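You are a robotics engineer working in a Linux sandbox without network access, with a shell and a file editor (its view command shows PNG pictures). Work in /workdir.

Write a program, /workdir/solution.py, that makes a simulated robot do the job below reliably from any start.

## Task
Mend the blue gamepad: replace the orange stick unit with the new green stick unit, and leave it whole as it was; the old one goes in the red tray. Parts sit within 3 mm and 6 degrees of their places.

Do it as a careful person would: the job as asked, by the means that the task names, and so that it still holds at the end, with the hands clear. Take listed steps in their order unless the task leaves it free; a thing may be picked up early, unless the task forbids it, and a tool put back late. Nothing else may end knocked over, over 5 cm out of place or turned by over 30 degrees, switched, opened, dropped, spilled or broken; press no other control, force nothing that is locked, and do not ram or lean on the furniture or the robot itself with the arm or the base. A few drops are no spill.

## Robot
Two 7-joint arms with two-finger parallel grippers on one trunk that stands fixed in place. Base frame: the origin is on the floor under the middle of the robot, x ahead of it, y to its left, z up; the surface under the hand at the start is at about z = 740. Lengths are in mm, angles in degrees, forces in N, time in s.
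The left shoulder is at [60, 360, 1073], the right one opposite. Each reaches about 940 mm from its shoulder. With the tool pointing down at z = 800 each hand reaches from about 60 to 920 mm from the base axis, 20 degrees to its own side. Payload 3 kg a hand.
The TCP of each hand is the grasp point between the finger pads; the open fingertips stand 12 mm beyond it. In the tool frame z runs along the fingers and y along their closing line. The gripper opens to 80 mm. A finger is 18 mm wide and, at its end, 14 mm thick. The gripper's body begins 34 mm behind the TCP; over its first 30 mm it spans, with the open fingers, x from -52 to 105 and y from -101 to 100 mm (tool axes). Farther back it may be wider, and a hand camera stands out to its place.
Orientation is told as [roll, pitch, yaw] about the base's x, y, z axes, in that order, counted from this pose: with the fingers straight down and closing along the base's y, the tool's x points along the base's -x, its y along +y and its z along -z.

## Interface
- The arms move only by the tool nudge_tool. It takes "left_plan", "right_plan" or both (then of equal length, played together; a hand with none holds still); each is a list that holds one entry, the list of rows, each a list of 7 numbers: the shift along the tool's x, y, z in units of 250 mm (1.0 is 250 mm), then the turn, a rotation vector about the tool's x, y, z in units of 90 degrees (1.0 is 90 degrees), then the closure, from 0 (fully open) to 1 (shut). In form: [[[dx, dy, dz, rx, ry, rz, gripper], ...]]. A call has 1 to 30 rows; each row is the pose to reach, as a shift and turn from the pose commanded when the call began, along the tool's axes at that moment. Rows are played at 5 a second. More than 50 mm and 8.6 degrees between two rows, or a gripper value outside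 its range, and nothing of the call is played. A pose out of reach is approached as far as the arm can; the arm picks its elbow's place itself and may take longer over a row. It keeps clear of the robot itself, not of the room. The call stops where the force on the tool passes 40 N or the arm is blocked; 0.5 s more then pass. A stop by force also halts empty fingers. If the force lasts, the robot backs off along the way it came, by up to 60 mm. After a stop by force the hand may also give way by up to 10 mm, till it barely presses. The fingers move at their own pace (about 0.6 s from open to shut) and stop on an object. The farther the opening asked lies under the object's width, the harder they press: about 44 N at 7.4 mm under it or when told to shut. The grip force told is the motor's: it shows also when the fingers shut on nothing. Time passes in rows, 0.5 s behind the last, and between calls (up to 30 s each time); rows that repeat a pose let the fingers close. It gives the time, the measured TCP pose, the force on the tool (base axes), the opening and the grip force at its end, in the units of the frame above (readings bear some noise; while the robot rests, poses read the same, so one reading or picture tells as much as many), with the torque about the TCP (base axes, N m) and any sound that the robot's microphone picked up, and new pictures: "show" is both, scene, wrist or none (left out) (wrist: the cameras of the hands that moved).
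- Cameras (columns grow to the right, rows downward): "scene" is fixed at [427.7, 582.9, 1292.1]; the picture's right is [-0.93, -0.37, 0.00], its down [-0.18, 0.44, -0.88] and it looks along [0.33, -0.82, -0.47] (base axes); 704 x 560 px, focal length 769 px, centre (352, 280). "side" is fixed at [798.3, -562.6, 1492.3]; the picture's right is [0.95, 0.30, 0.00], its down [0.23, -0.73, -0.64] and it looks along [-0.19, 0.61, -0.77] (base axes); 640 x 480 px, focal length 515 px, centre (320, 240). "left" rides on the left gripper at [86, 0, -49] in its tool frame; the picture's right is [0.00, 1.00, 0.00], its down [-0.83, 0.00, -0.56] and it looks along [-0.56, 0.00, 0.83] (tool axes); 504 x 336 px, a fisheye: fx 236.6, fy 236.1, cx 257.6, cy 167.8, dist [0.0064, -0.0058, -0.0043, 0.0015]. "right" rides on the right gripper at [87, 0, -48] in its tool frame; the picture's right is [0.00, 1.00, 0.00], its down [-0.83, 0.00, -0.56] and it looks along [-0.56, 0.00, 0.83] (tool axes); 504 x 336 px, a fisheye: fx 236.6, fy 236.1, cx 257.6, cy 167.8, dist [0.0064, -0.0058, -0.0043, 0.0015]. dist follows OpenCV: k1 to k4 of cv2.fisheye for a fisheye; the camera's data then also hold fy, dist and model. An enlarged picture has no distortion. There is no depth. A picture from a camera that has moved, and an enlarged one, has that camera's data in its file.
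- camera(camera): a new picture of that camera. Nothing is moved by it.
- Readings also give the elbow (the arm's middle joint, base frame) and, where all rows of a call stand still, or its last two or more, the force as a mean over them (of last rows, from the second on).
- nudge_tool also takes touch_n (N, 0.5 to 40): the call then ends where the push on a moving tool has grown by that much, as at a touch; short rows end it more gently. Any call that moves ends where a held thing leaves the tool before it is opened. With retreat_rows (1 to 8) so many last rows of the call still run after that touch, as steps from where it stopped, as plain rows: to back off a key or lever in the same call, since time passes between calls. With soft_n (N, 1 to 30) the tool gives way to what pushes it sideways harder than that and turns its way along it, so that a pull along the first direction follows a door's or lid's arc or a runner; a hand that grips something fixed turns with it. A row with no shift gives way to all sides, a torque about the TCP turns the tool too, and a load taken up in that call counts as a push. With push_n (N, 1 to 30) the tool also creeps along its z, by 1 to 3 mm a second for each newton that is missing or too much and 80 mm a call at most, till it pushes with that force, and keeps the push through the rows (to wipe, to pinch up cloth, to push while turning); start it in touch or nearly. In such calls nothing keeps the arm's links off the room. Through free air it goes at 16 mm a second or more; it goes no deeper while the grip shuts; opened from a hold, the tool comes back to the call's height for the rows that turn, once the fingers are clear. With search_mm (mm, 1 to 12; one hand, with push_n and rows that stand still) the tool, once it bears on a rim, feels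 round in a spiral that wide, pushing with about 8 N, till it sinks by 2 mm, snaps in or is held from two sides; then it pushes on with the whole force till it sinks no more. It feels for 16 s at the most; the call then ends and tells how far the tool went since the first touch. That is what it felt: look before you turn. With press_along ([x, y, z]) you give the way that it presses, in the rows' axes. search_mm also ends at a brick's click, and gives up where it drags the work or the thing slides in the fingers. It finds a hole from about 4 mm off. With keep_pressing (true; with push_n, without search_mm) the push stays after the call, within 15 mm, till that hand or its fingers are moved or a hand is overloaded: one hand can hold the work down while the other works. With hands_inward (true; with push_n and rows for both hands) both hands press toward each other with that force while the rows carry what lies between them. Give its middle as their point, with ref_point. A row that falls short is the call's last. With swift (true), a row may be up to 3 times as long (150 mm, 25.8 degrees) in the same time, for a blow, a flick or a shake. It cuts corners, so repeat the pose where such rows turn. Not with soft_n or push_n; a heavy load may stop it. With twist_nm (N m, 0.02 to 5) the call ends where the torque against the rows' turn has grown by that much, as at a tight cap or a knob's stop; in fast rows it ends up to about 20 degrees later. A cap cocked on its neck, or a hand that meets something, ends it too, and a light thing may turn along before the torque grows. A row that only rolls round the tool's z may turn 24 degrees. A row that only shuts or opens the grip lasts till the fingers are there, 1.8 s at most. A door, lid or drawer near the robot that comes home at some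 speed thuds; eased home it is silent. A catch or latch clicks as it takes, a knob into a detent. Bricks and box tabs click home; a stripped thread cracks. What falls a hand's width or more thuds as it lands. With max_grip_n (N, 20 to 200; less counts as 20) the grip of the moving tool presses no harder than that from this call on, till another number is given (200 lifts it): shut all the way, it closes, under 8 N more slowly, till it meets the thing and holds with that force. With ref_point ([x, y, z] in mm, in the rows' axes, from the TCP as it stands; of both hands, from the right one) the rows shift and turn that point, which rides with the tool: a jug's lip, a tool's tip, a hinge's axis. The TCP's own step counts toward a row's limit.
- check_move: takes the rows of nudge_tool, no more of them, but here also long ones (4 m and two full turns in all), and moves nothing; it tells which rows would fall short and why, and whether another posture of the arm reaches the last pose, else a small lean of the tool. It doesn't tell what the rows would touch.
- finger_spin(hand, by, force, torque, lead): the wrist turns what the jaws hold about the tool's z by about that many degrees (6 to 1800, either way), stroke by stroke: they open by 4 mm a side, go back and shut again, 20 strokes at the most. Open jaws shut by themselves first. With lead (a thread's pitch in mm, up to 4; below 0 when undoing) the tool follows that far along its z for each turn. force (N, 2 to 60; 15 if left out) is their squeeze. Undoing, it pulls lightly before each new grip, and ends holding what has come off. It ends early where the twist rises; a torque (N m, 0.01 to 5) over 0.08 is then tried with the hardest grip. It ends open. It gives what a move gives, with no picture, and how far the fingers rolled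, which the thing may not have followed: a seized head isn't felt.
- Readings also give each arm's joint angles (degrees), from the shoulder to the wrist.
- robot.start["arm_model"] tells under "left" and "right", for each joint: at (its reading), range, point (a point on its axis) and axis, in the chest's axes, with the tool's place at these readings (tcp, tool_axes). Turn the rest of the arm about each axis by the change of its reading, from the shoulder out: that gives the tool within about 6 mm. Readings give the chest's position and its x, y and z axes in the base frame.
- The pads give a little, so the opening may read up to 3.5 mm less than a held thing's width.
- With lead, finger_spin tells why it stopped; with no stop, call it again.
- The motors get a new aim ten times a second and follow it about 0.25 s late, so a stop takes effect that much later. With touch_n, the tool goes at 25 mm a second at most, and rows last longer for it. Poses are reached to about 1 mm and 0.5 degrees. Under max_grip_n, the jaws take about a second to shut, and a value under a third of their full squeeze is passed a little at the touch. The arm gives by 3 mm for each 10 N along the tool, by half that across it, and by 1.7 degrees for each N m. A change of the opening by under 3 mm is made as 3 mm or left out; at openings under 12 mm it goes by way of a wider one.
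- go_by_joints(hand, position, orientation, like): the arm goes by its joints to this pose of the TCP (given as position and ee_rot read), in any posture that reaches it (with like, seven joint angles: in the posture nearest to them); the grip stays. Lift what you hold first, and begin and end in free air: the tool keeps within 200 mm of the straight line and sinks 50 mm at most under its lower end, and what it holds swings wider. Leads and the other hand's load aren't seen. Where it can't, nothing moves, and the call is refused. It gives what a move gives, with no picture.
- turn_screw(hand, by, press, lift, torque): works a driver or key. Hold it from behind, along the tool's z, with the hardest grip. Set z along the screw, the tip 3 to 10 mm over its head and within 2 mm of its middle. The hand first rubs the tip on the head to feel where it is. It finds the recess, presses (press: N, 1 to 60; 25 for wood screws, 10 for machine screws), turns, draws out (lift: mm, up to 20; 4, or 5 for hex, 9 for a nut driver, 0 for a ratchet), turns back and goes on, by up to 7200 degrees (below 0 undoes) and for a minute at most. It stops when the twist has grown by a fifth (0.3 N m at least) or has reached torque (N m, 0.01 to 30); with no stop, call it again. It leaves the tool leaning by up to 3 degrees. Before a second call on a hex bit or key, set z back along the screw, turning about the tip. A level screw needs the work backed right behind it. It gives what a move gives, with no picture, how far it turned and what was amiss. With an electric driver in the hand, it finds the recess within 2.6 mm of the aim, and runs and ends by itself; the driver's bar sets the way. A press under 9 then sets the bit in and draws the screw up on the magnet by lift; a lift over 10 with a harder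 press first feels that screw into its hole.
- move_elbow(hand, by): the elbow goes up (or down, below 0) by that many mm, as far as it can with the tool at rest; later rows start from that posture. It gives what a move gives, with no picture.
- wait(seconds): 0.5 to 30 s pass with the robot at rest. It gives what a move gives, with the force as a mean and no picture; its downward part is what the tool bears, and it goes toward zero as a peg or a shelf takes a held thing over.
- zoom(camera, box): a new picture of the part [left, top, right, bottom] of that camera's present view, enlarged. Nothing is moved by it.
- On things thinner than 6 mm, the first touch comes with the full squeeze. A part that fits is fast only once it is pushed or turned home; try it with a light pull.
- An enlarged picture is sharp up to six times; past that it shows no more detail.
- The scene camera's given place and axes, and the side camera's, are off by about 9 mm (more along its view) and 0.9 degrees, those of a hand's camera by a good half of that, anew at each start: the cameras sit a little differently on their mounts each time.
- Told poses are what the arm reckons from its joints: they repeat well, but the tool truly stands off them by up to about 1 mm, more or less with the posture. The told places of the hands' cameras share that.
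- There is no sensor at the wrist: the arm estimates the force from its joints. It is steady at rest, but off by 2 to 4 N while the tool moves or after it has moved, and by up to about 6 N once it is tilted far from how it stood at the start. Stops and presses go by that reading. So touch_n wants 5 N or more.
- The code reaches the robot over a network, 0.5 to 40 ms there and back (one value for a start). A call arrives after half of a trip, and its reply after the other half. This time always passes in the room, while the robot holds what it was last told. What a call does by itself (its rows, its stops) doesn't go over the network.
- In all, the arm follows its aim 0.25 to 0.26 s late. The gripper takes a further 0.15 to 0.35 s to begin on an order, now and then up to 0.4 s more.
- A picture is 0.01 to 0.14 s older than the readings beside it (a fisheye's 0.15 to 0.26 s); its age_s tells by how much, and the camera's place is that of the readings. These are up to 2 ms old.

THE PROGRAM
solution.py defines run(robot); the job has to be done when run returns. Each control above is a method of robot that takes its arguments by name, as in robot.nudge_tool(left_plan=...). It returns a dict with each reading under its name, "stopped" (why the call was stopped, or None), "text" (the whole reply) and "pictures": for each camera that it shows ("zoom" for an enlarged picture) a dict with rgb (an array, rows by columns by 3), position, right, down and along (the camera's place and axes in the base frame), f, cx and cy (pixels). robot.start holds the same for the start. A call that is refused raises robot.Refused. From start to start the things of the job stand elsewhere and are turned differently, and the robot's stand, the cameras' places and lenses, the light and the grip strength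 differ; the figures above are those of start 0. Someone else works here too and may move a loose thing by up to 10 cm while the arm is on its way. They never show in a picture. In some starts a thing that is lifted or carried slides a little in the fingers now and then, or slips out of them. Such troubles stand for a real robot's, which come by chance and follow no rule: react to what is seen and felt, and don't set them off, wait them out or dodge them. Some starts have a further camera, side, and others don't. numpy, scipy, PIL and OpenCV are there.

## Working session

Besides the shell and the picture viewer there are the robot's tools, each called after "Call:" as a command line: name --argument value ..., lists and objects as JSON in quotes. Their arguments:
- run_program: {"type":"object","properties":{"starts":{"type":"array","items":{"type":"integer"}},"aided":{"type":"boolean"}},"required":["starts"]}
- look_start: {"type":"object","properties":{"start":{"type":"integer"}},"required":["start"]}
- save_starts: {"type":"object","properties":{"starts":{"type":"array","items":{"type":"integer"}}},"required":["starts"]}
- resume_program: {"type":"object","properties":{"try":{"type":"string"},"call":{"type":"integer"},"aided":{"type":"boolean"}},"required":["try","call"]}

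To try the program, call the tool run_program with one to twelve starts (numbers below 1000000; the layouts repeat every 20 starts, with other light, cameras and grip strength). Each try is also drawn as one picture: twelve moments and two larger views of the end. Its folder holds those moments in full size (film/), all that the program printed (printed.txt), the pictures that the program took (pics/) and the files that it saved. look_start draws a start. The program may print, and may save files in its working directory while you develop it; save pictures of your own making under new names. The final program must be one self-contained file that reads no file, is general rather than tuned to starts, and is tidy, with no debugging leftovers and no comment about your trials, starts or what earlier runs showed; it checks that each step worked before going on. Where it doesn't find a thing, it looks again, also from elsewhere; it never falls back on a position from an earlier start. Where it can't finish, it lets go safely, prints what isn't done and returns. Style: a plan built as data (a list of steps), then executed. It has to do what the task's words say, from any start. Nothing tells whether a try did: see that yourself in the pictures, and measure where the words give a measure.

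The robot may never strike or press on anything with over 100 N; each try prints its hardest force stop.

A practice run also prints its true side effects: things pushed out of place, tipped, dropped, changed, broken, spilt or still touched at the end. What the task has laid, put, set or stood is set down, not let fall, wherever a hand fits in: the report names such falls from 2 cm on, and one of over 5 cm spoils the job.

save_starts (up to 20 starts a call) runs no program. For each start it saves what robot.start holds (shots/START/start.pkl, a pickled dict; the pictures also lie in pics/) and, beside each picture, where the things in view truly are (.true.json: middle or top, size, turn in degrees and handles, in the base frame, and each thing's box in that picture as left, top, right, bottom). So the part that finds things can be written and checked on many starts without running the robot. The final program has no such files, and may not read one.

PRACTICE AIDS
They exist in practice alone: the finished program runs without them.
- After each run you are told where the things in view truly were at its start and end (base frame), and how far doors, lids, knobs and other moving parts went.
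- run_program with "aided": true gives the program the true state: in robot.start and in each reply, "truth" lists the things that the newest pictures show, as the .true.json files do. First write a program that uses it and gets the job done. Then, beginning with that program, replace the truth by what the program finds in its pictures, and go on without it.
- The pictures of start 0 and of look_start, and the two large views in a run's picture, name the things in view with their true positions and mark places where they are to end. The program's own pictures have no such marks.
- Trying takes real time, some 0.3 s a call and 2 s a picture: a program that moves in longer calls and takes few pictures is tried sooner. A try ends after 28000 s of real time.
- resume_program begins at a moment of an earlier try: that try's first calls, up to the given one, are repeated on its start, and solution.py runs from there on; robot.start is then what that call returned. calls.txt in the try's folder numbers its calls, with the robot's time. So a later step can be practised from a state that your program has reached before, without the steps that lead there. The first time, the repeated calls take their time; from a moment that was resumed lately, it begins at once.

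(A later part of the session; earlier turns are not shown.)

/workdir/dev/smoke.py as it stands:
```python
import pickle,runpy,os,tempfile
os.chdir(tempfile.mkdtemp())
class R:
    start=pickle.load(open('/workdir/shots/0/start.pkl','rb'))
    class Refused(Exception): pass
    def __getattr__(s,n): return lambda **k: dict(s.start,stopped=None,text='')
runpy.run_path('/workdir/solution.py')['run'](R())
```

```bash
cd /workdir && sed -n 960,1450p solution.py
```

```text
    def see_part(self, hand, part):
        """Measures a part anew from where the hand is; tells whether it is still there."""
        view = hand.look(part.pose @ part.centre, part.room)
        spin = 5 * bool(part.period)
        if part.seat or part.pose.tilt < 0.1:
            leeway = (4, 4, 1 if part.period else 0.1, 0, 0, spin)
        else:
            leeway = (3, 3, 0.2, 1, 1, 3)
        body = best_fit([view], part.solids, [part.pose], leeway, 5.0, self.in_sight(part))
        if body.match >= SURE:
            part.pose = body.pose
        return body.match >= SURE

    def see_from_above(self, part):
        hand = self.call(self.hand_for(part.pose.p))
        pose = Pose(part.pose.p + 35 * UP, pointing(self.gamepad.yaw + part.yaw))
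        self.go(hand, self.over_all(pose), exactly=False)
        hand.set_jaws(max(hand.width, 36))
        return self.see_part(hand, part)

    def see_home(self, part):
        """Tells whether a part sits in its place on the gamepad."""
        part.pose = home = self.gamepad @ part.home
        if self.see_from_above(part) and part.lies_at(home, 2.2, 5):
            part.seat = part.home
        else:
            part.lose(home.p)
        return bool(part.seat)

    def see_load(self, hand):
        """Measures how the part lies in the fingers, toward whose tips it may also have slid."""
        part = hand.load
        view = hand.look(hand.pose @ part.held @ part.centre, part.room)
        if not hand.grips:
            raise Trouble(f'the {part.name} has slipped out of the fingers')
        body = best_fit([view], part.solids, [part.held], part.play, 5.0, held=True)
        lower = [part.held.shifted([0, 0, depth]) for depth in (3, 6, 9, 12)]
        slid = best_fit([view], part.solids, lower, (0.15, 0.2, 3, *part.play[3:]), 0, held=True)
        if slid.pose.p[2] > max(part.held.p[2], body.pose.p[2]) + 2 and slid.match > body.match - 0.05:
            body = slid
        if body.match >= SURE:
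            part.held = body.pose

    def see_tray(self, hand, point):
        """Tells whether the tray's red floor lies all round a point."""
        view = hand.look_wide()
        ring = [[*point[:2], self.level + 4] + turn(angle * UP) @ [22, 0, 0] for angle in range(0, 360, 15)]
        return colour_at(view, 'red', ring).mean() > 0.65

    def identify(self, views, part, point, tilts):
        """The best fit of a part, lying at one of the tilts, on the first view's sight line through a point."""
        eye, bodies = views[0].eye.p, []
        line = eye + np.outer(np.linspace(0.6, 1.3, 100), point - eye)
        heights = headway(line, self.surroundings(part), 0)
        below = (line[:, 2] - heights)[np.argmax(heights < 15)]
        for tilt in tilts:
            guesses = []
            for floor in [below] + [self.level] * int(below > self.level + 3):
                for axes in part.attitudes(tilt):
                    z = floor - ((part.points - part.centre) @ axes[2]).min()
                    sighted = eye + (point - eye) * (z - eye[2]) / (point[2] - eye[2])
                    middle = sighted if len(views) == 1 else np.r_[point[:2], z]
                    guesses.append(Pose(middle - axes @ part.centre, axes))
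            bodies.append(best_fit(views, part.solids, guesses, (9, 9, 3, 9, 9, 9), 18, self.in_sight(part)))
            if np.percentile(headway(bodies[-1].pose @ part.box, self.surroundings(part), 0), 30) < -2:
                bodies[-1].match = 0.0
        return max(bodies, key=Body.evidence)

    def is_taken(self, point, further=()):
        """Whether a point is where another part lies, or one of some further points."""
        known = [part.pose @ part.centre for part in self.parts.values() if part.pose]
        return any(np.linalg.norm(point - other) < 12 for other in (*known, *further))

    def candidates(self, hand, view, part, about, ruled_out):
        """Enlarges whatever has a part's colour in a wide picture, and for a black one the gamepad's shadow;
        gives where it may lie, the likeliest first."""
        points, found = [], []
        for colour in part.colours:
            within = self.board if colour == 'white' else None      # the table is white, too
            points += [patch.pose.p for patch in patches(view, colour, self.level + 10, SIZES[colour], 5, within)]
        points = [point for point in points
                  if self.board.reaches(point, 120) and (self.board.pose.inverse() @ point)[0] < 160]
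        nooks = [self.gamepad @ [x, side * y, 10] for x, y in NOOKS for side in (-1, 1) if 'black' in part.colours]
        points, nooks = (spaced(sorted(some, key=lambda point: np.linalg.norm(point - about)), 14)
                         for some in (points, nooks))
        for point in points[:10] + nooks[:8]:
            body = self.identify([hand.look(point, part.room + 18)], part, point, part.rests)
            if body.match > 0.5 and not self.is_taken(body.pose @ part.centre, ruled_out):
                found.append(body)
                if body.match > 0.88:
                    break
        return spaced([body.pose @ part.centre for body in sorted(found, key=Body.evidence, reverse=True)], 12)

    def viewpoint(self, hand, part, point, yaw):
        """A pose for looking at a point from one side: as low as leaves the line of sight free."""
        for pitch, height in ((-15, 22), (0, 50), (15, 80)):
            pose = self.over_all(Pose(point + (part.radius + height) * UP, pointing(self.gamepad.yaw + yaw, pitch)))
            sight = np.linspace(point, (pose @ hand.camera.pose).p, 30)[3:]
            if headway(sight, self.in_sight(part), 6).min() > 0:
                break
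        return pose

    def examine(self, part, point):
        """Looks at a point from close by and from two sides; gives the part's pose if it lies there."""
        hand, views = self.call(self.hand_for(point)), []
        for yaw in ((-45, 45), (-80, 10), (-10, 80))[part.failed_looks % 3]:
            self.go(hand, self.viewpoint(hand, part, point, yaw), exactly=False)
            hand.set_jaws(80)
            views.append(hand.look(point, part.room + 10))
        body = self.identify(views, part, point, part.rests)
        for tilts in (part.rests, LEANING):
            if 0.45 < body.match < 0.85:
                body = max(body, self.identify(views, part, body.pose @ part.centre, tilts), key=Body.evidence)
        if body.match > 0.7 and not self.is_taken(body.pose @ part.centre):
            return body.pose
        part.failed_looks += 1
        return None

    def search(self, part):
        """Looks over the bench for a part whose place is not known."""
        about = self.gamepad @ [20, 50, 60] if part.last is None else np.r_[part.last[:2], self.level]
        if part.home and np.linalg.norm((about - self.gamepad @ part.home.p)[:2]) < 10 and self.see_home(part):
            return
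        ruled_out = []
        for hand, view in self.lookouts(about):
            for point in self.candidates(hand, view, part, about, ruled_out)[:3]:
                part.pose = self.examine(part, point)
                if part.pose:
                    standing = part.on(upright([*part.pose.p[:2], self.level], part.pose.yaw))
                    if part.lies_at(standing, 2, 5):
                        part.pose = standing
                    return
                ruled_out = ruled_out[-4:] + [point]
        self.surveyed = False
        raise Trouble(f'the {part.name} is nowhere to be seen')

    def tell_units_apart(self):
        """Finds out which socket holds the orange unit."""
        hand = self.call(self.right)
        old, new, sound = (self.parts[name] for name in ('old unit', 'new unit', 'sound unit'))
        self.go(hand, Pose(self.gamepad @ [0, 0, 85], pointing(self.gamepad.yaw)), exactly=False)
        view = hand.look(self.gamepad @ [0, 0, 20], 50)
        rows, columns = np.nonzero(coloured(view, 'orange'))
        spots = self.gamepad.inverse() @ view.on_level(np.c_[columns, rows], self.level + 20)
        counts = [(np.abs(spots - socket.p)[:, :2] < 14).all(axis=1).sum() for socket in SOCKETS]
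        if max(counts) < 3 * min(counts) + 50:
            raise Trouble('the orange unit cannot be told from the other')
        worn = int(np.argmax(counts))
        old.seat = old.home = new.home = old.on(SOCKETS[worn])
        sound.seat = sound.home = sound.on(SOCKETS[1 - worn])
        self.see_gamepad(hand)

    # ------------------------------------------------------------ choosing how to grip and to set down

    def cleared(self, pose, opening, bodies, most):
        """The pose, raised by up to `most` mm so that the hand touches nothing; None if that is too little."""
        lacking = -headway(pose @ hand_points(opening), bodies, 0.8).min()
        return pose.shifted(max(lacking, 0) * UP) if lacking <= most else None

    def ways_to_grip(self, part):
        """Hands, holds and tool axes for taking a part, the best first. One that lies askew is best
        taken so that the wrist can swing it as near to upright as possible."""
        usual = (part.pose if part.period and part.pose.tilt < 40 else self.gamepad).yaw + part.yaw
        if self.steadying:
            return [(self.right, part.holds[0], pointing(usual, -15))]
        options = []
        for yaw in wrap(usual + np.arange(0, 360, 5)):
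            for pitch in PITCHES if abs(yaw) < 100 else ():
                axes = pointing(yaw, pitch)
                local = axes.T @ part.pose.R
                lean = pitch_of(local[:, 2])
                for rank, hold in enumerate(part.holds):
                    skew = np.degrees(np.arccos(min(1, abs(local[1] @ hold.line))) if hold.line
                                      else np.arcsin(min(1, abs(local[1, 2]))))
                    cost = 0.3 * abs(pitch) + 3 * skew + 40 * rank + 0.3 * abs(wrap(yaw - usual, part.period or 360))
                    cost += 600 if hold.line == LENGTHWISE else (
                        3 * max(lean - PITCHES[-1], PITCHES[0] - lean, 0) + min(abs(lean), 60))
                    cost += 60 * sum(np.abs(failed - axes).max() < 0.3 for failed in part.failed_grips)
                    if skew < 28:
                        options += [(cost + 45 * (hand is self.left), hand, hold, axes) for hand in self.hands]
        return [option[1:] for option in sorted(options, key=lambda option: option[0])]

    def plan_grip(self, part):
        """The hand, the hold and the tool's pose for taking a part. Where room is short,
        the fingers are opened less widely and may take it with the sides of their pads."""
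        askew, ways, bodies = part.pose.tilt > 6, self.ways_to_grip(part), self.surroundings(part)
        for narrow, aside in ((False, 0), (True, 0), (True, -5), (True, 5)):
            for hand, hold, axes in ways:
                core = part.pose @ [0, 0, hold.core * (askew or hold is not part.holds[0])]
                grip = Pose(core + aside * axes[:, 0], axes)
                grip.p[2] = max(grip.p[2], (part.pose @ part.points)[:, 2].max() - 20)
                hold = hold._replace(gap=hold.width + 7) if narrow else hold
                if np.linalg.norm(grip @ [0, 0, -210] - hand.shoulder) < 805:
                    grip = self.cleared(grip, hold.gap, bodies, 13 + 3 * narrow if askew else 3 + 3 * narrow)
                    if grip and hand.reaches(grip):
                        return hand, hold, grip
        part.lose(part.pose.p)
        raise Trouble(f'the {part.name} lies where no hand can take it')

    def way_out(self, part, hand):
        """The level shift, if any, that frees a part on the board from under the gamepad's rounded edge."""
        points, bodies = part.pose @ part.points, self.in_sight(part)
        shifts = [np.zeros(3)]
        if points[:, 2].min() < self.level + 5:
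            shifts += [turn(angle * UP) @ [8, 0, 0] for angle in range(0, 360, 30)]
        points = np.r_[points, hand.pose @ hand_points(hand.opening)]
        return min(shifts, key=lambda shift: sum((headway(points + shift, bodies, margin) < 0).sum()
                                                 for margin in (0, 1, 2)))

    def placements(self, hand, where):
        """Poses in which a hand can set its part down, the best first."""
        part = hand.load
        lean = pitch_of(part.held.R[:, 2])
        if where == 'board':
            berths = np.roll((part.berth, *SPARE_BERTHS), -part.topples, axis=0)
            places = [part.on(self.bare_place(part, berth)) for berth in berths]
            pitches = {np.clip(lean, low, high) for low, high in zip(PITCHES[:3], PITCHES[::-1])}
        else:
            places = [self.gamepad @ part.home if where == 'home' else
                      part.on(upright([*self.tray.pose.p[:2], self.level + 4], self.gamepad.yaw))]
            pitches = [lean] if abs(lean) < 26 and part.hold is part.holds[0] else []
        twist = (Pose(R=pointing(0, lean)) @ part.held).yaw if part.period else -part.yaw
        step = part.period if part.period and where == 'home' else 15
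        options = [(40 * rank + 4 * abs(lean - pitch) + 0.5 * abs(wrap(spin, 180)) + 0.1 * abs(yaw - part.yaw),
                    place, pointing(yaw, pitch))
                   for rank, place in enumerate(places) for pitch in pitches for spin in range(0, 360, step)
                   for yaw in [wrap(place.yaw - twist + spin)] if abs(yaw) < 105]
        bodies = self.surroundings()
        for _, place, axes in sorted(options, key=lambda option: option[0]):
            carried = Pose(R=axes) @ part.held
            shift = place @ part.centre - carried @ part.centre
            shift[2] = place.p[2] - part.height - (carried @ part.points)[:, 2].min()
            goal = Pose(shift, axes)
            cleared = self.cleared(goal, part.hold.gap, bodies, 6 if where == 'board' else 2.5)
            if cleared and hand.reaches(cleared):
                yield cleared if where == 'board' else goal

    def placement(self, hand, where):
        goal = next(self.placements(hand, where), None)
        if not goal:
            raise Trouble(f'the {hand.load.name} cannot be set down as it is held')
        return goal

    # ------------------------------------------------------------ handling

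    def steady_gamepad(self):
        """The left hand presses the gamepad down on the bare shell beside the cover."""
        hand = self.left
        self.visit_gamepad()
        self.withdraw(self.right)
        hand.set_jaws(0)
        axes = pointing(self.gamepad.yaw + 90, 60)
        touch = Pose(self.gamepad @ [-18, 49, 26] - 12 * axes[:, 2] + 9 * axes[:, 0], axes)
        self.go(hand, touch.shifted([0, 60, 120]))
        self.steadying = True
        hand.move(touch.shifted(8 * UP))
        hand.move(touch.shifted(-3 * UP), pace=3, touch_n=5)
        hand.move(hand.aim, dwell=8, push_n=24, keep_pressing=True, press_along=list(axes.T @ -UP))
        if abs(hand.pose.p[2] - touch.p[2]) > 5:
            self.surveyed = False
            raise Trouble('the left hand does not rest on the gamepad')

    def free_gamepad(self):
        if self.steadying:
            self.steadying = False
            self.left.rise(28, pace=8)
            self.left.move(self.left.aim.shifted([0, 60, 100]))
            self.withdraw(self.left)

    def line_up(self, part):
        """Brings a hand over a part and measures it from there; gives the grip to take it with."""
        hand, hold, grip = self.plan_grip(part)
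        for _ in range(3):
            top = (part.pose @ part.points)[:, 2].max()
            pitch = pitch_of(grip.R[2])
            hover = Pose([*grip.p[:2], top + 24], grip.R @ turn([0, np.clip(pitch, -15, 15) - pitch, 0]))
            self.go(self.call(hand), self.over_all(hover), exactly=False)
            hand.set_jaws(hold.gap)
            if part.seat:
                self.see_gamepad(hand)
            elif not self.see_part(hand, part):
                part.lose(part.pose.p)
                raise Trouble(f'the {part.name} is no longer where it was')
            looker, (hand, hold, grip) = hand, self.plan_grip(part)
            if hand is looker and np.linalg.norm((grip.p - hover.p)[:2]) < 4:
                break
        return self.call(hand), hold, grip

    def take(self, part):
        if part.seat and isinstance(part, Cover):
            self.steady_gamepad()
        hand, hold, grip = self.line_up(part)
        hand.set_jaws(hold.gap)
        self.go(hand, self.over_all(Pose([*grip.p[:2], (part.pose @ part.points)[:, 2].max() + 19], grip.R)))
        hand.move(grip, pace=6, touch_n=8)
        part.failed_grips += [grip.R] * (not part.seat)
        if np.linalg.norm(hand.pose.p - grip.p) > 2.5:
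            part.lose(part.pose.p)
            raise Trouble(f'the fingers met something on the way to the {part.name}')
        if not any(hand.shut_on(hold) for _ in range(2)):
            part.lose(part.pose.p)
            raise Trouble(f'the fingers did not shut on the {part.name}')
        hand.load, part.hold, part.held = part, hold, squared(hand.pose.inverse() @ part.pose, hold.line)
        aside, part.failed_grips = self.way_out(part, hand), []
        stages = [(12, 3), (36, 12)] if part.seat else [(1, 3)] * int(aside.any()) + [(12, 3)]
        part.lose(part.pose.p)
        for height, pace in stages:
            if not any(hand.grips and hand.move(grip.shifted(aside + height * UP), pace) for _ in range(2)):
                hand.set_jaws(hold.gap)
                raise Trouble(f'the {part.name} did not come up with the hand')
        self.free_gamepad()
        self.see_load(hand)
        return hand

    def put(self, hand, where):
        part = hand.load
        lift = {'home': part.lift, 'tray': 24, 'board': 12}[where]
        hover = self.placement(hand, where).shifted(lift * UP)
        if where == 'home':
            self.go(hand, hover.shifted(-1.75 * part.lift * hover.R[:, 0] + 30 * UP), exactly=False)
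            self.see_gamepad(hand)
            hover = self.placement(hand, where).shifted(lift * UP)
        self.go(hand, hover)
        if where == 'tray' and not self.see_tray(hand, hand.pose @ part.held @ part.centre):
            self.surveyed = False
            raise Trouble('the tray is not where it was')
        self.see_load(hand)
        goal = self.placement(hand, where)
        self.go(hand, goal.shifted((lift - 3) * UP))
        hand.move(goal.shifted(-1.5 * UP), pace=4, touch_n=7)
        allowed = goal.p[2] + (part.proud if where == 'home' else 12)
        for feeling in ({}, {'search_mm': 2}) if where == 'home' else ():
            if hand.grips and hand.pose.p[2] > allowed:
                hand.push(12, **feeling)
        if not hand.grips or hand.pose.p[2] > allowed:
            if hand.grips and where != 'home':
                self.surveyed = False
            raise Trouble(f'the {part.name} did not go down into its place')
        self.release(hand, goal @ part.held)
        if where == 'home':
            self.seat(hand, part)

    def release(self, hand, place):
        """Lets go of the part at a place and sees that it stays there."""
        part = hand.load
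        hand.set_jaws(part.hold.gap)
        hand.rise((place @ part.points)[:, 2].max() + 24 - hand.aim.p[2])
        hand.load, part.pose = None, upright(place.p, place.yaw)
        if place.tilt < 20 and self.see_part(hand, part):
            part.topples = 0
            return
        part.topples += 1
        part.lose(place.p)
        hand.set_jaws(part.hold.shut)
        if hand.grips:
            hand.load = part
            raise Trouble(f'the {part.name} clings to a finger')

    def seat(self, hand, part):
        """Presses on top of a part on the gamepad with the shut fingers, and checks how it sits."""
        home = self.gamepad @ part.home
        if part.pose and part.press and part.lies_at(home, 7, 10):
            top = Pose(home @ [0, 0, part.top + 12], hand.aim.R @ turn([0, -pitch_of(hand.aim.R[2]), 0]))
            hand.set_jaws(0)
            self.go(hand, top.shifted(12 * UP))
            hand.move(top.shifted(-3 * UP), pace=3, touch_n=6)
            if isinstance(part, Cover):
                for force in (part.press, 30, 30):
                    if not hand.snapped:
                        hand.push(force, soft_n=1.5)
            else:
                hand.push(part.press)
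            hand.move(top.shifted(16 * UP), pace=15)
            hand.set_jaws(60)
            part.pose = home
            if not self.see_part(hand, part):
                part.pose = None
        if not (part.pose and part.lies_at(home, 2.2, 5)):
            part.lose(home.p)
            raise Trouble(f'the {part.name} is not seen in its place')
        part.seat = part.home
        if isinstance(part, Cover) and not hand.snapped:
            raise Trouble('the cover has not snapped in')

    def bring(self, name, where):
        """Takes a part to its place: on the 'board', in the 'tray' or 'home' on the gamepad.
        A part that is not held fit for that place is first stood on the board."""
        part = self.parts[name]
        for _ in range(5):
            hand = next((hand for hand in self.hands if hand.load is part), None)
            if not hand:
                if not part.pose:
                    self.search(part)
                if where == 'tray' and self.tray.reaches(part.pose @ part.centre, -12):
                    return
                hand = self.take(part)
                hand.snapped = False
            stop = where if next(self.placements(hand, where), None) else 'board'
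            self.put(hand, stop)
            if stop == where and part.pose:
                return
        raise Trouble(f'the {name} did not stay upright')

    def check(self, name, where):
        """Looks whether a part is still in its place, and brings it back if it is not."""
        part = self.parts[name]
        if where == 'tray' and part.pose and not self.see_from_above(part):
            part.lose(part.pose.p)
        if where == 'tray' or not (part.seat and self.see_home(part)):
            self.bring(name, where)

    def clear_hands(self):
        for hand in self.hands:
            self.withdraw(hand)

    # ------------------------------------------------------------ when a step has failed

    def recover(self):
        """Notes what has slipped away, and lifts the hands off the work."""
        self.free_gamepad()
        for hand in self.hands:
            hand.read(self.robot.wait(seconds=0.5))
            if hand.load and not hand.grips:
                hand.load.lose(hand.pose.p)
                hand.load = None
            if hand.pose.p[2] < self.level + 90:
                hand.rise(hand.load.lift if hand.load else 40, pace=8)

    def give_up(self):
        """Sets down whatever is held and takes the hands away."""
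        quietly = suppress(Trouble, self.robot.Refused)
        with quietly:
            self.recover()
        for hand in self.hands:
            if hand.load:
                with quietly:
                    self.put(hand, 'board')
            if hand.load and hand.grips:
                hand.move(Pose([*hand.aim.p[:2], self.level], hand.aim.R), pace=5, touch_n=6)
                hand.set_jaws(hand.load.hold.gap)
                hand.rise(50)
            hand.load = None
            with quietly:
                self.withdraw(hand)


PLAN = [
    ('stand the green unit ready', 'bring', 'new unit', 'board'),
    ('take off the right thumb grip', 'bring', 'right thumb grip', 'board'),
    ('take off the left thumb grip', 'bring', 'left thumb grip', 'board'),
    ('take off the cover', 'bring', 'cover', 'board'),
    ('find the orange unit', 'tell_units_apart'),
    ('put the orange unit in the tray', 'bring', 'old unit', 'tray'),
    ('fit the green unit', 'bring', 'new unit', 'home'),
    ('check the other unit', 'check', 'sound unit', 'home'),
    ('snap the cover on', 'bring', 'cover', 'home'),
    ('put on the left thumb grip', 'bring', 'left thumb grip', 'home'),
    ('put on the right thumb grip', 'bring', 'right thumb grip', 'home'),
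    ('check the left thumb grip', 'check', 'left thumb grip', 'home'),
    ('check the tray', 'check', 'old unit', 'tray'),
    ('take the hands away', 'clear_hands'),
]
ATTEMPTS = 8
PATIENCE = 3000     # seconds after which a failed step is no longer tried again


def accomplish(job, action, *arguments):
    """Carries out one step of the plan, anew after each mishap; tells whether it is done."""
    for attempt in range(ATTEMPTS):
        try:
            if attempt:
                job.recover()
            if not job.surveyed or attempt % 3 == 2:
                job.survey()
            getattr(job, action)(*arguments)
            return True
        except (Trouble, job.robot.Refused) as trouble:
            print(f'Hitch: {trouble}')
        if max(hand.reply['time_s'] for hand in job.hands) > PATIENCE:
            break
    return False


def run(robot):
    job = Job(robot)
    for number, (_, *step) in enumerate(PLAN):
        if not accomplish(job, *step):
            job.give_up()
            print('Not done:', '; '.join(words for words, *_ in PLAN[number:]))
            return
    print('The gamepad is mended.')
```

```bash
cd /workdir && sed -n 240,275p runs/043_start72/log.txt | cut -c1-200; echo ......; sed -n 307,360p runs/043_start72/log.txt | cut -c1-200
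```

```text
     fit 0.86/57 [626.2 -82.7 811.1] y-0.1 t0.3 held [-0.8 -0.2  0.4][ 1.  1. 90.]  0.1s
#271 t312 r 1 [625.4 -83.9 808.5] y90p-1 err [0.  0.  0.5] 0.3 F [-1  2  2] E [ 300 -282 1280] o 18.7 g 3.4  
#272 t314 r 4 [625.4 -83.9 794. ] y90p-1 err [0.5 0.5 1.5] 0.3 F [-2 -2  3] E [ 306 -280 1272] o 20.1 g 7.1 touch_n=7 
#273 t316 r 1 [625.5 -83.8 794.9] y90p-1 err [-0.7 -0.  -0.6] 0.2 F [-2  0  0] E [ 306 -280 1272] o 36.0 g 0.0  
#274 t317 r 2 [625.3 -83.8 819.6] y90p-1 err [-0.4 -0.2 -0.5] 0.2 F [-1  2 -2] E [ 296 -284 1285] o 36.0 g 0.1  
  view 52 right see_part:left_thumb_grip<release
     fit 0.94/68 [625.7 -82.4 795.1] y0.1 t0.0   0.1s
#277 t320 r 1 [625.2 -83.8 819.4] y90p-1 err [-0.3 -0.2 -0.5] 0.1 F [-1  2 -2] E [ 296 -284 1285] o 0.0 g 25.1  
#278 t321 r 1 [625.6 -82.8 819.6] y90p-0 err [ 0.1  0.5 -0.8] 0.5 F [-1 -1 -2] E [ 297 -281 1284] o 0.0 g 25.0  
#279 t322 r 5 [625.6 -82.8 804.6] y90p-0 err [1.  0.4 2.5] 0.5 F [-3 -1  1] E [ 302 -279 1277] o 0.0 g 25.3 touch_n=6 ['stopped in row 6 (right hand): touch']
#280 t326 r 1 [626.6 -82.4 807.1] y90p-0 err [ 0.2  0.3 -1.6] 0.2 F [-3  0  8] E [ 302 -279 1276] o 0.0 g 24.8 push_n=8 
#281 t326 r 1 [626.8 -82.1 808.2] y90p-0 err [-0.2 -0.2 -2.2] 0.1 F [-2  0  5] E [ 302 -279 1277] o 0.0 g 25.4  
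#282 t328 r 2 [625.6 -82.8 823.6] y90p-0 err [-0.7 -0.3 -2.4] 0.2 F [-2  0 -3] E [ 295 -282 1285] o 0.0 g 25.5  
#283 t330 r 1 [625.4 -82.9 821.8] y90p-0 err [-0.4 -0.2 -0.5] 0.2 F [-2  0 -3] E [ 295 -282 1285] o 60.2 g 0.1  
  view 53 right see_part:left_thumb_grip<seat
     fit 0.96/67 [625.  -82.6 795.1] y-0.0 t0.0   0.1s
===== right thumb grip home
#287 t333 r 9 [ 564.4 -314.9  787.7] y90p0 err [-0.6 -0.1  0.6] 0.4 F [1 0 0] E [ 267 -366 1325] o 60.2 g 0.0  
#288 t335 r 1 [ 564.2 -314.9  787.9] y90p0 err [-0.4  0.1 -0. ] 0.3 F [-1  0  0] E [ 268 -366 1325] o 36.4 g 0.0  
  view 54 right see_part:right_thumb_grip<line_up
     fit 1.00/86 [ 564.4 -314.9  763.2] y0.2 t0.0   0.1s
#292 t337 r 1 [ 564.4 -314.9  782.7] y90p0 err [0.  0.6 0.4] 0.2 F [-1  1 -1] E [ 271 -367 1322] o 36.4 g 0.0  
#293 t339 r 4 [ 564.4 -314.9  763.2] y90p0 err [0.4 0.2 0.7] 0.2 F [-2  0  1] E [ 284 -366 1310] o 36.4 g 0.1 touch_n=8 
#294 t340 r 1 [ 564.5 -314.9  763.4] y90p0 err [-0.5 -0.3  0.5] 0.2 F [-2 -1 -1] E [ 284 -367 1311] o 18.0 g 4.4 max_grip_n=45 ['stopped in row 3 (right hand): the held thing left the tool; the comman
#295 t342 r 4 [ 564.4 -314.9  775.2] y90p0 err [ 0.   0.3 -0.2] 0.2 F [-2  0 -2] E [ 276 -367 1317] o 18.0 g 4.1  
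  view 55 right see_load:right_thumb_grip<take
     fit 0.68/56 [ 564.4 -313.8  774.2] y0.2 t2.0 held [-0.8  0.   0.7][ 1.  1. 90.]  0.1s
     fit 0.57/54 [ 564.4 -314.3  773.7] y0.2 t2.6 held [-0.3  0.   1.2][-2. -2. 90.]  0.0s
#300 t346 r 13 [625.6 -91.  842.7] y90p-2 err [-0.2 -0.3  0.2] 0.3 F [ 0 -1  0] E [ 288 -295 1298] o 18.0 g 4.3  
  view 56 right see_gamepad<put
     fit 0.91/647 [ 628.6 -100.   746.8] y-0.1 t0.0
#304 t349 r 4 [ 625.6 -118.5  811.8] y90p-2 err [0.4 0.2 0.2] 0.2 F [0 1 2] E [ 298 -302 1288] o 18.0 g 4.1  
  view 57 right see_load:right_thumb_grip<put
     fit 0.71/56 [ 626.  -117.3  811.4] y-0.0 t0.3 held [-0.9  0.   0.8][ 2.  2. 90.]  0.1s
     fit 0.41/58 [ 625.9 -117.4  809.2] y-0.0 t2.0 held [-0.8  0.   2.9][ 3.  3. 90.]  0.1s
#308 t351 r 1 [ 625.6 -118.6  808.8] y90p-2 err [-0.5 -0.6 -0.1] 0.3 F [-3  0  0] E [ 299 -302 1288] o 18.0 g 4.1  
......
#344 t397 r 4 [ 622.4 -121.5  806.6] y50p-20 err [-0.1  0.1 -0.2] 0.1 F [ 0  0 -3] E [ 308 -351 1285] o 20.4 g 11.7  
  view 65 right see_load:right_thumb_grip<take
     fit 1.00/60 [ 621.7 -122.2  809.2] y10.0 t22.6 held [ 0.  -0.1 -3. ][-1. -3. 40.]  0.1s
     fit 0.33/60 [ 622.  -121.8  807.3] y10.0 t21.7 held [ 0.2 -0.1 -1.1][-1. -2. 40.]  0.1s
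#349 t401 r 9 [625.5 -89.8 836.7] y90p3 err [-0.2 -0.3 -0. ] 0.4 F [ 0 -2  0] E [ 308 -326 1283] o 20.4 g 11.6  
  view 66 right see_gamepad<put
     fit 0.93/641 [ 629.1 -100.3  746.8] y-0.0 t0.0
#353 t404 r 4 [ 626.  -118.   808.1] y90p3 err [-0.1  0.2 -0.3] 0.4 F [-1  2  0] E [ 316 -334 1275] o 20.4 g 11.6  
  view 67 right see_load:right_thumb_grip<put
     fit 0.83/60 [ 626.1 -117.9  811.1] y50.0 t0.4 held [ 0.3 -0.2 -3.1][-1. -3. 40.]  0.1s
     fit 0.35/65 [ 626.  -118.2  801.4] y50.0 t1.8 held [ 0.  -0.1  6.5][-0. -1. 40.]  0.1s
#357 t406 r 1 [ 626.  -117.9  805. ] y90p3 err [-0.1 -0.1 -0.4] 0.4 F [-1 -2  1] E [ 317 -334 1272] o 20.4 g 11.7  
#358 t408 r 4 [ 626.  -117.9  790.5] y90p3 err [0.6 0.3 2.4] 0.4 F [-1  0  2] E [ 322 -332 1265] o 20.4 g 11.8 touch_n=7 ['stopped in row 5 (right hand): touch']
#359 t410 r 1 [ 626.6 -117.6  792.9] y90p3 err [0. 0. 0.] 0.0 F [-1  0  2] E [ 322 -332 1265] o 36.4 g 0.0  
#360 t411 r 2 [ 626.6 -117.6  819.6] y90p3 err [-0.1  0.1  0.3] 0.0 F [-3 -1 -1] E [ 311 -335 1280] o 36.4 g 0.1  
  view 68 right see_part:right_thumb_grip<release
     fit 0.99/58 [ 626.6 -116.8  795.2] y50.2 t0.0   0.1s
#363 t414 r 1 [ 626.6 -117.6  819.7] y90p3 err [0.  0.2 0.1] 0.0 F [-3 -1 -1] E [ 311 -335 1280] o 0.0 g 24.1  
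#364 t415 r 1 [ 626.1 -118.   819.6] y90p0 err [0.3 0.2 0.1] 0.1 F [-2  0 -2] E [ 312 -343 1281] o 0.0 g 24.6  
#365 t417 r 6 [ 626.1 -118.   804.6] y90p0 err [0.5 0.3 2.6] 0.1 F [-2  1  1] E [ 317 -341 1273] o 0.0 g 23.6 touch_n=6 ['stopped in row 7 (right hand): touch']
#366 t420 r 1 [ 626.6 -117.7  807.2] y90p0 err [ 1.   0.5 -1.4] 0.1 F [-3 -1  8] E [ 318 -341 1272] o 0.0 g 23.6 push_n=8 
#367 t421 r 1 [ 627.6 -117.2  808.7] y90p0 err [-0.6 -0.3 -2. ] 0.0 F [-1  0  4] E [ 317 -341 1273] o 0.0 g 24.0  
#368 t422 r 2 [ 626.1 -118.   823.6] y90p0 err [-0.4  0.3 -1.5] 0.1 F [-2 -1 -3] E [ 310 -343 1282] o 0.0 g 23.9  
#369 t424 r 1 [ 626.  -117.9  822.7] y90p0 err [-0.4  0.2 -0.6] 0.1 F [-2 -1 -3] E [ 310 -343 1282] o 59.5 g 0.0  
  view 69 right see_part:right_thumb_grip<seat
     fit 0.96/57 [ 625.9 -117.   795.2] y-0.0 t0.0   0.1s
#372 t427 r 3 [626.1 -82.6 830.1] y90p0 err [ 0.2 -0.2 -0.4] 0.2 F [ 0  0 -1] E [ 313 -328 1277] o 59.5 g 0.1  
  view 70 right see_part:left_thumb_grip<see_from_above
     fit 0.99/66 [625.7 -82.8 795.1] y-0.0 t0.0   0.1s
#375 t432 r 15 [ 707.2 -290.9  815.6] y-0p0 err [-0.2 -0.5 -0.6] 0.2 F [-2 -1 -1] E [ 320 -360 1270] o 59.5 g 0.1  
  view 71 right see_part:old_unit<see_from_above
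     fit 0.99/134 [ 707.4 -290.8  780.5] y0.1 t0.0   0.1s
===== old unit tray
#379 t437 r 11 [ 480. -430. 1000.] y0p0 err [-1.2  0.2 -0.5] 0.2 F [-1  0  0] E [  57 -349 1399] o 59.5 g 0.1  
PRINT The gamepad is mended.
```

```bash
cd /workdir && python3 dev/smoke.py 2>&1 | tail -5; awk 'length>120' solution.py | wc -l; grep -n -E "open\(|pickle|imwrite|imread|truth|import os|np\.(load|save)" solution.py; python3 -m pyflakes solution.py 2>&1 | head; cp solution.py old/solution_final_v7.py
```

```text
Hitch: the left hand did not get where it was sent
Hitch: the left hand did not get where it was sent
Hitch: the left hand did not get where it was sent
Hitch: the left hand did not get where it was sent
Not done: stand the green unit ready; take off the right thumb grip; take off the left thumb grip; take off the cover; find the orange unit; put the orange unit in the tray; fit the green unit; check the other unit; snap the cover on; put on the left thumb grip; put on the right thumb grip; check the left thumb grip; check the tray; take the hands away
0
python3.13: No module named pyflakes
```

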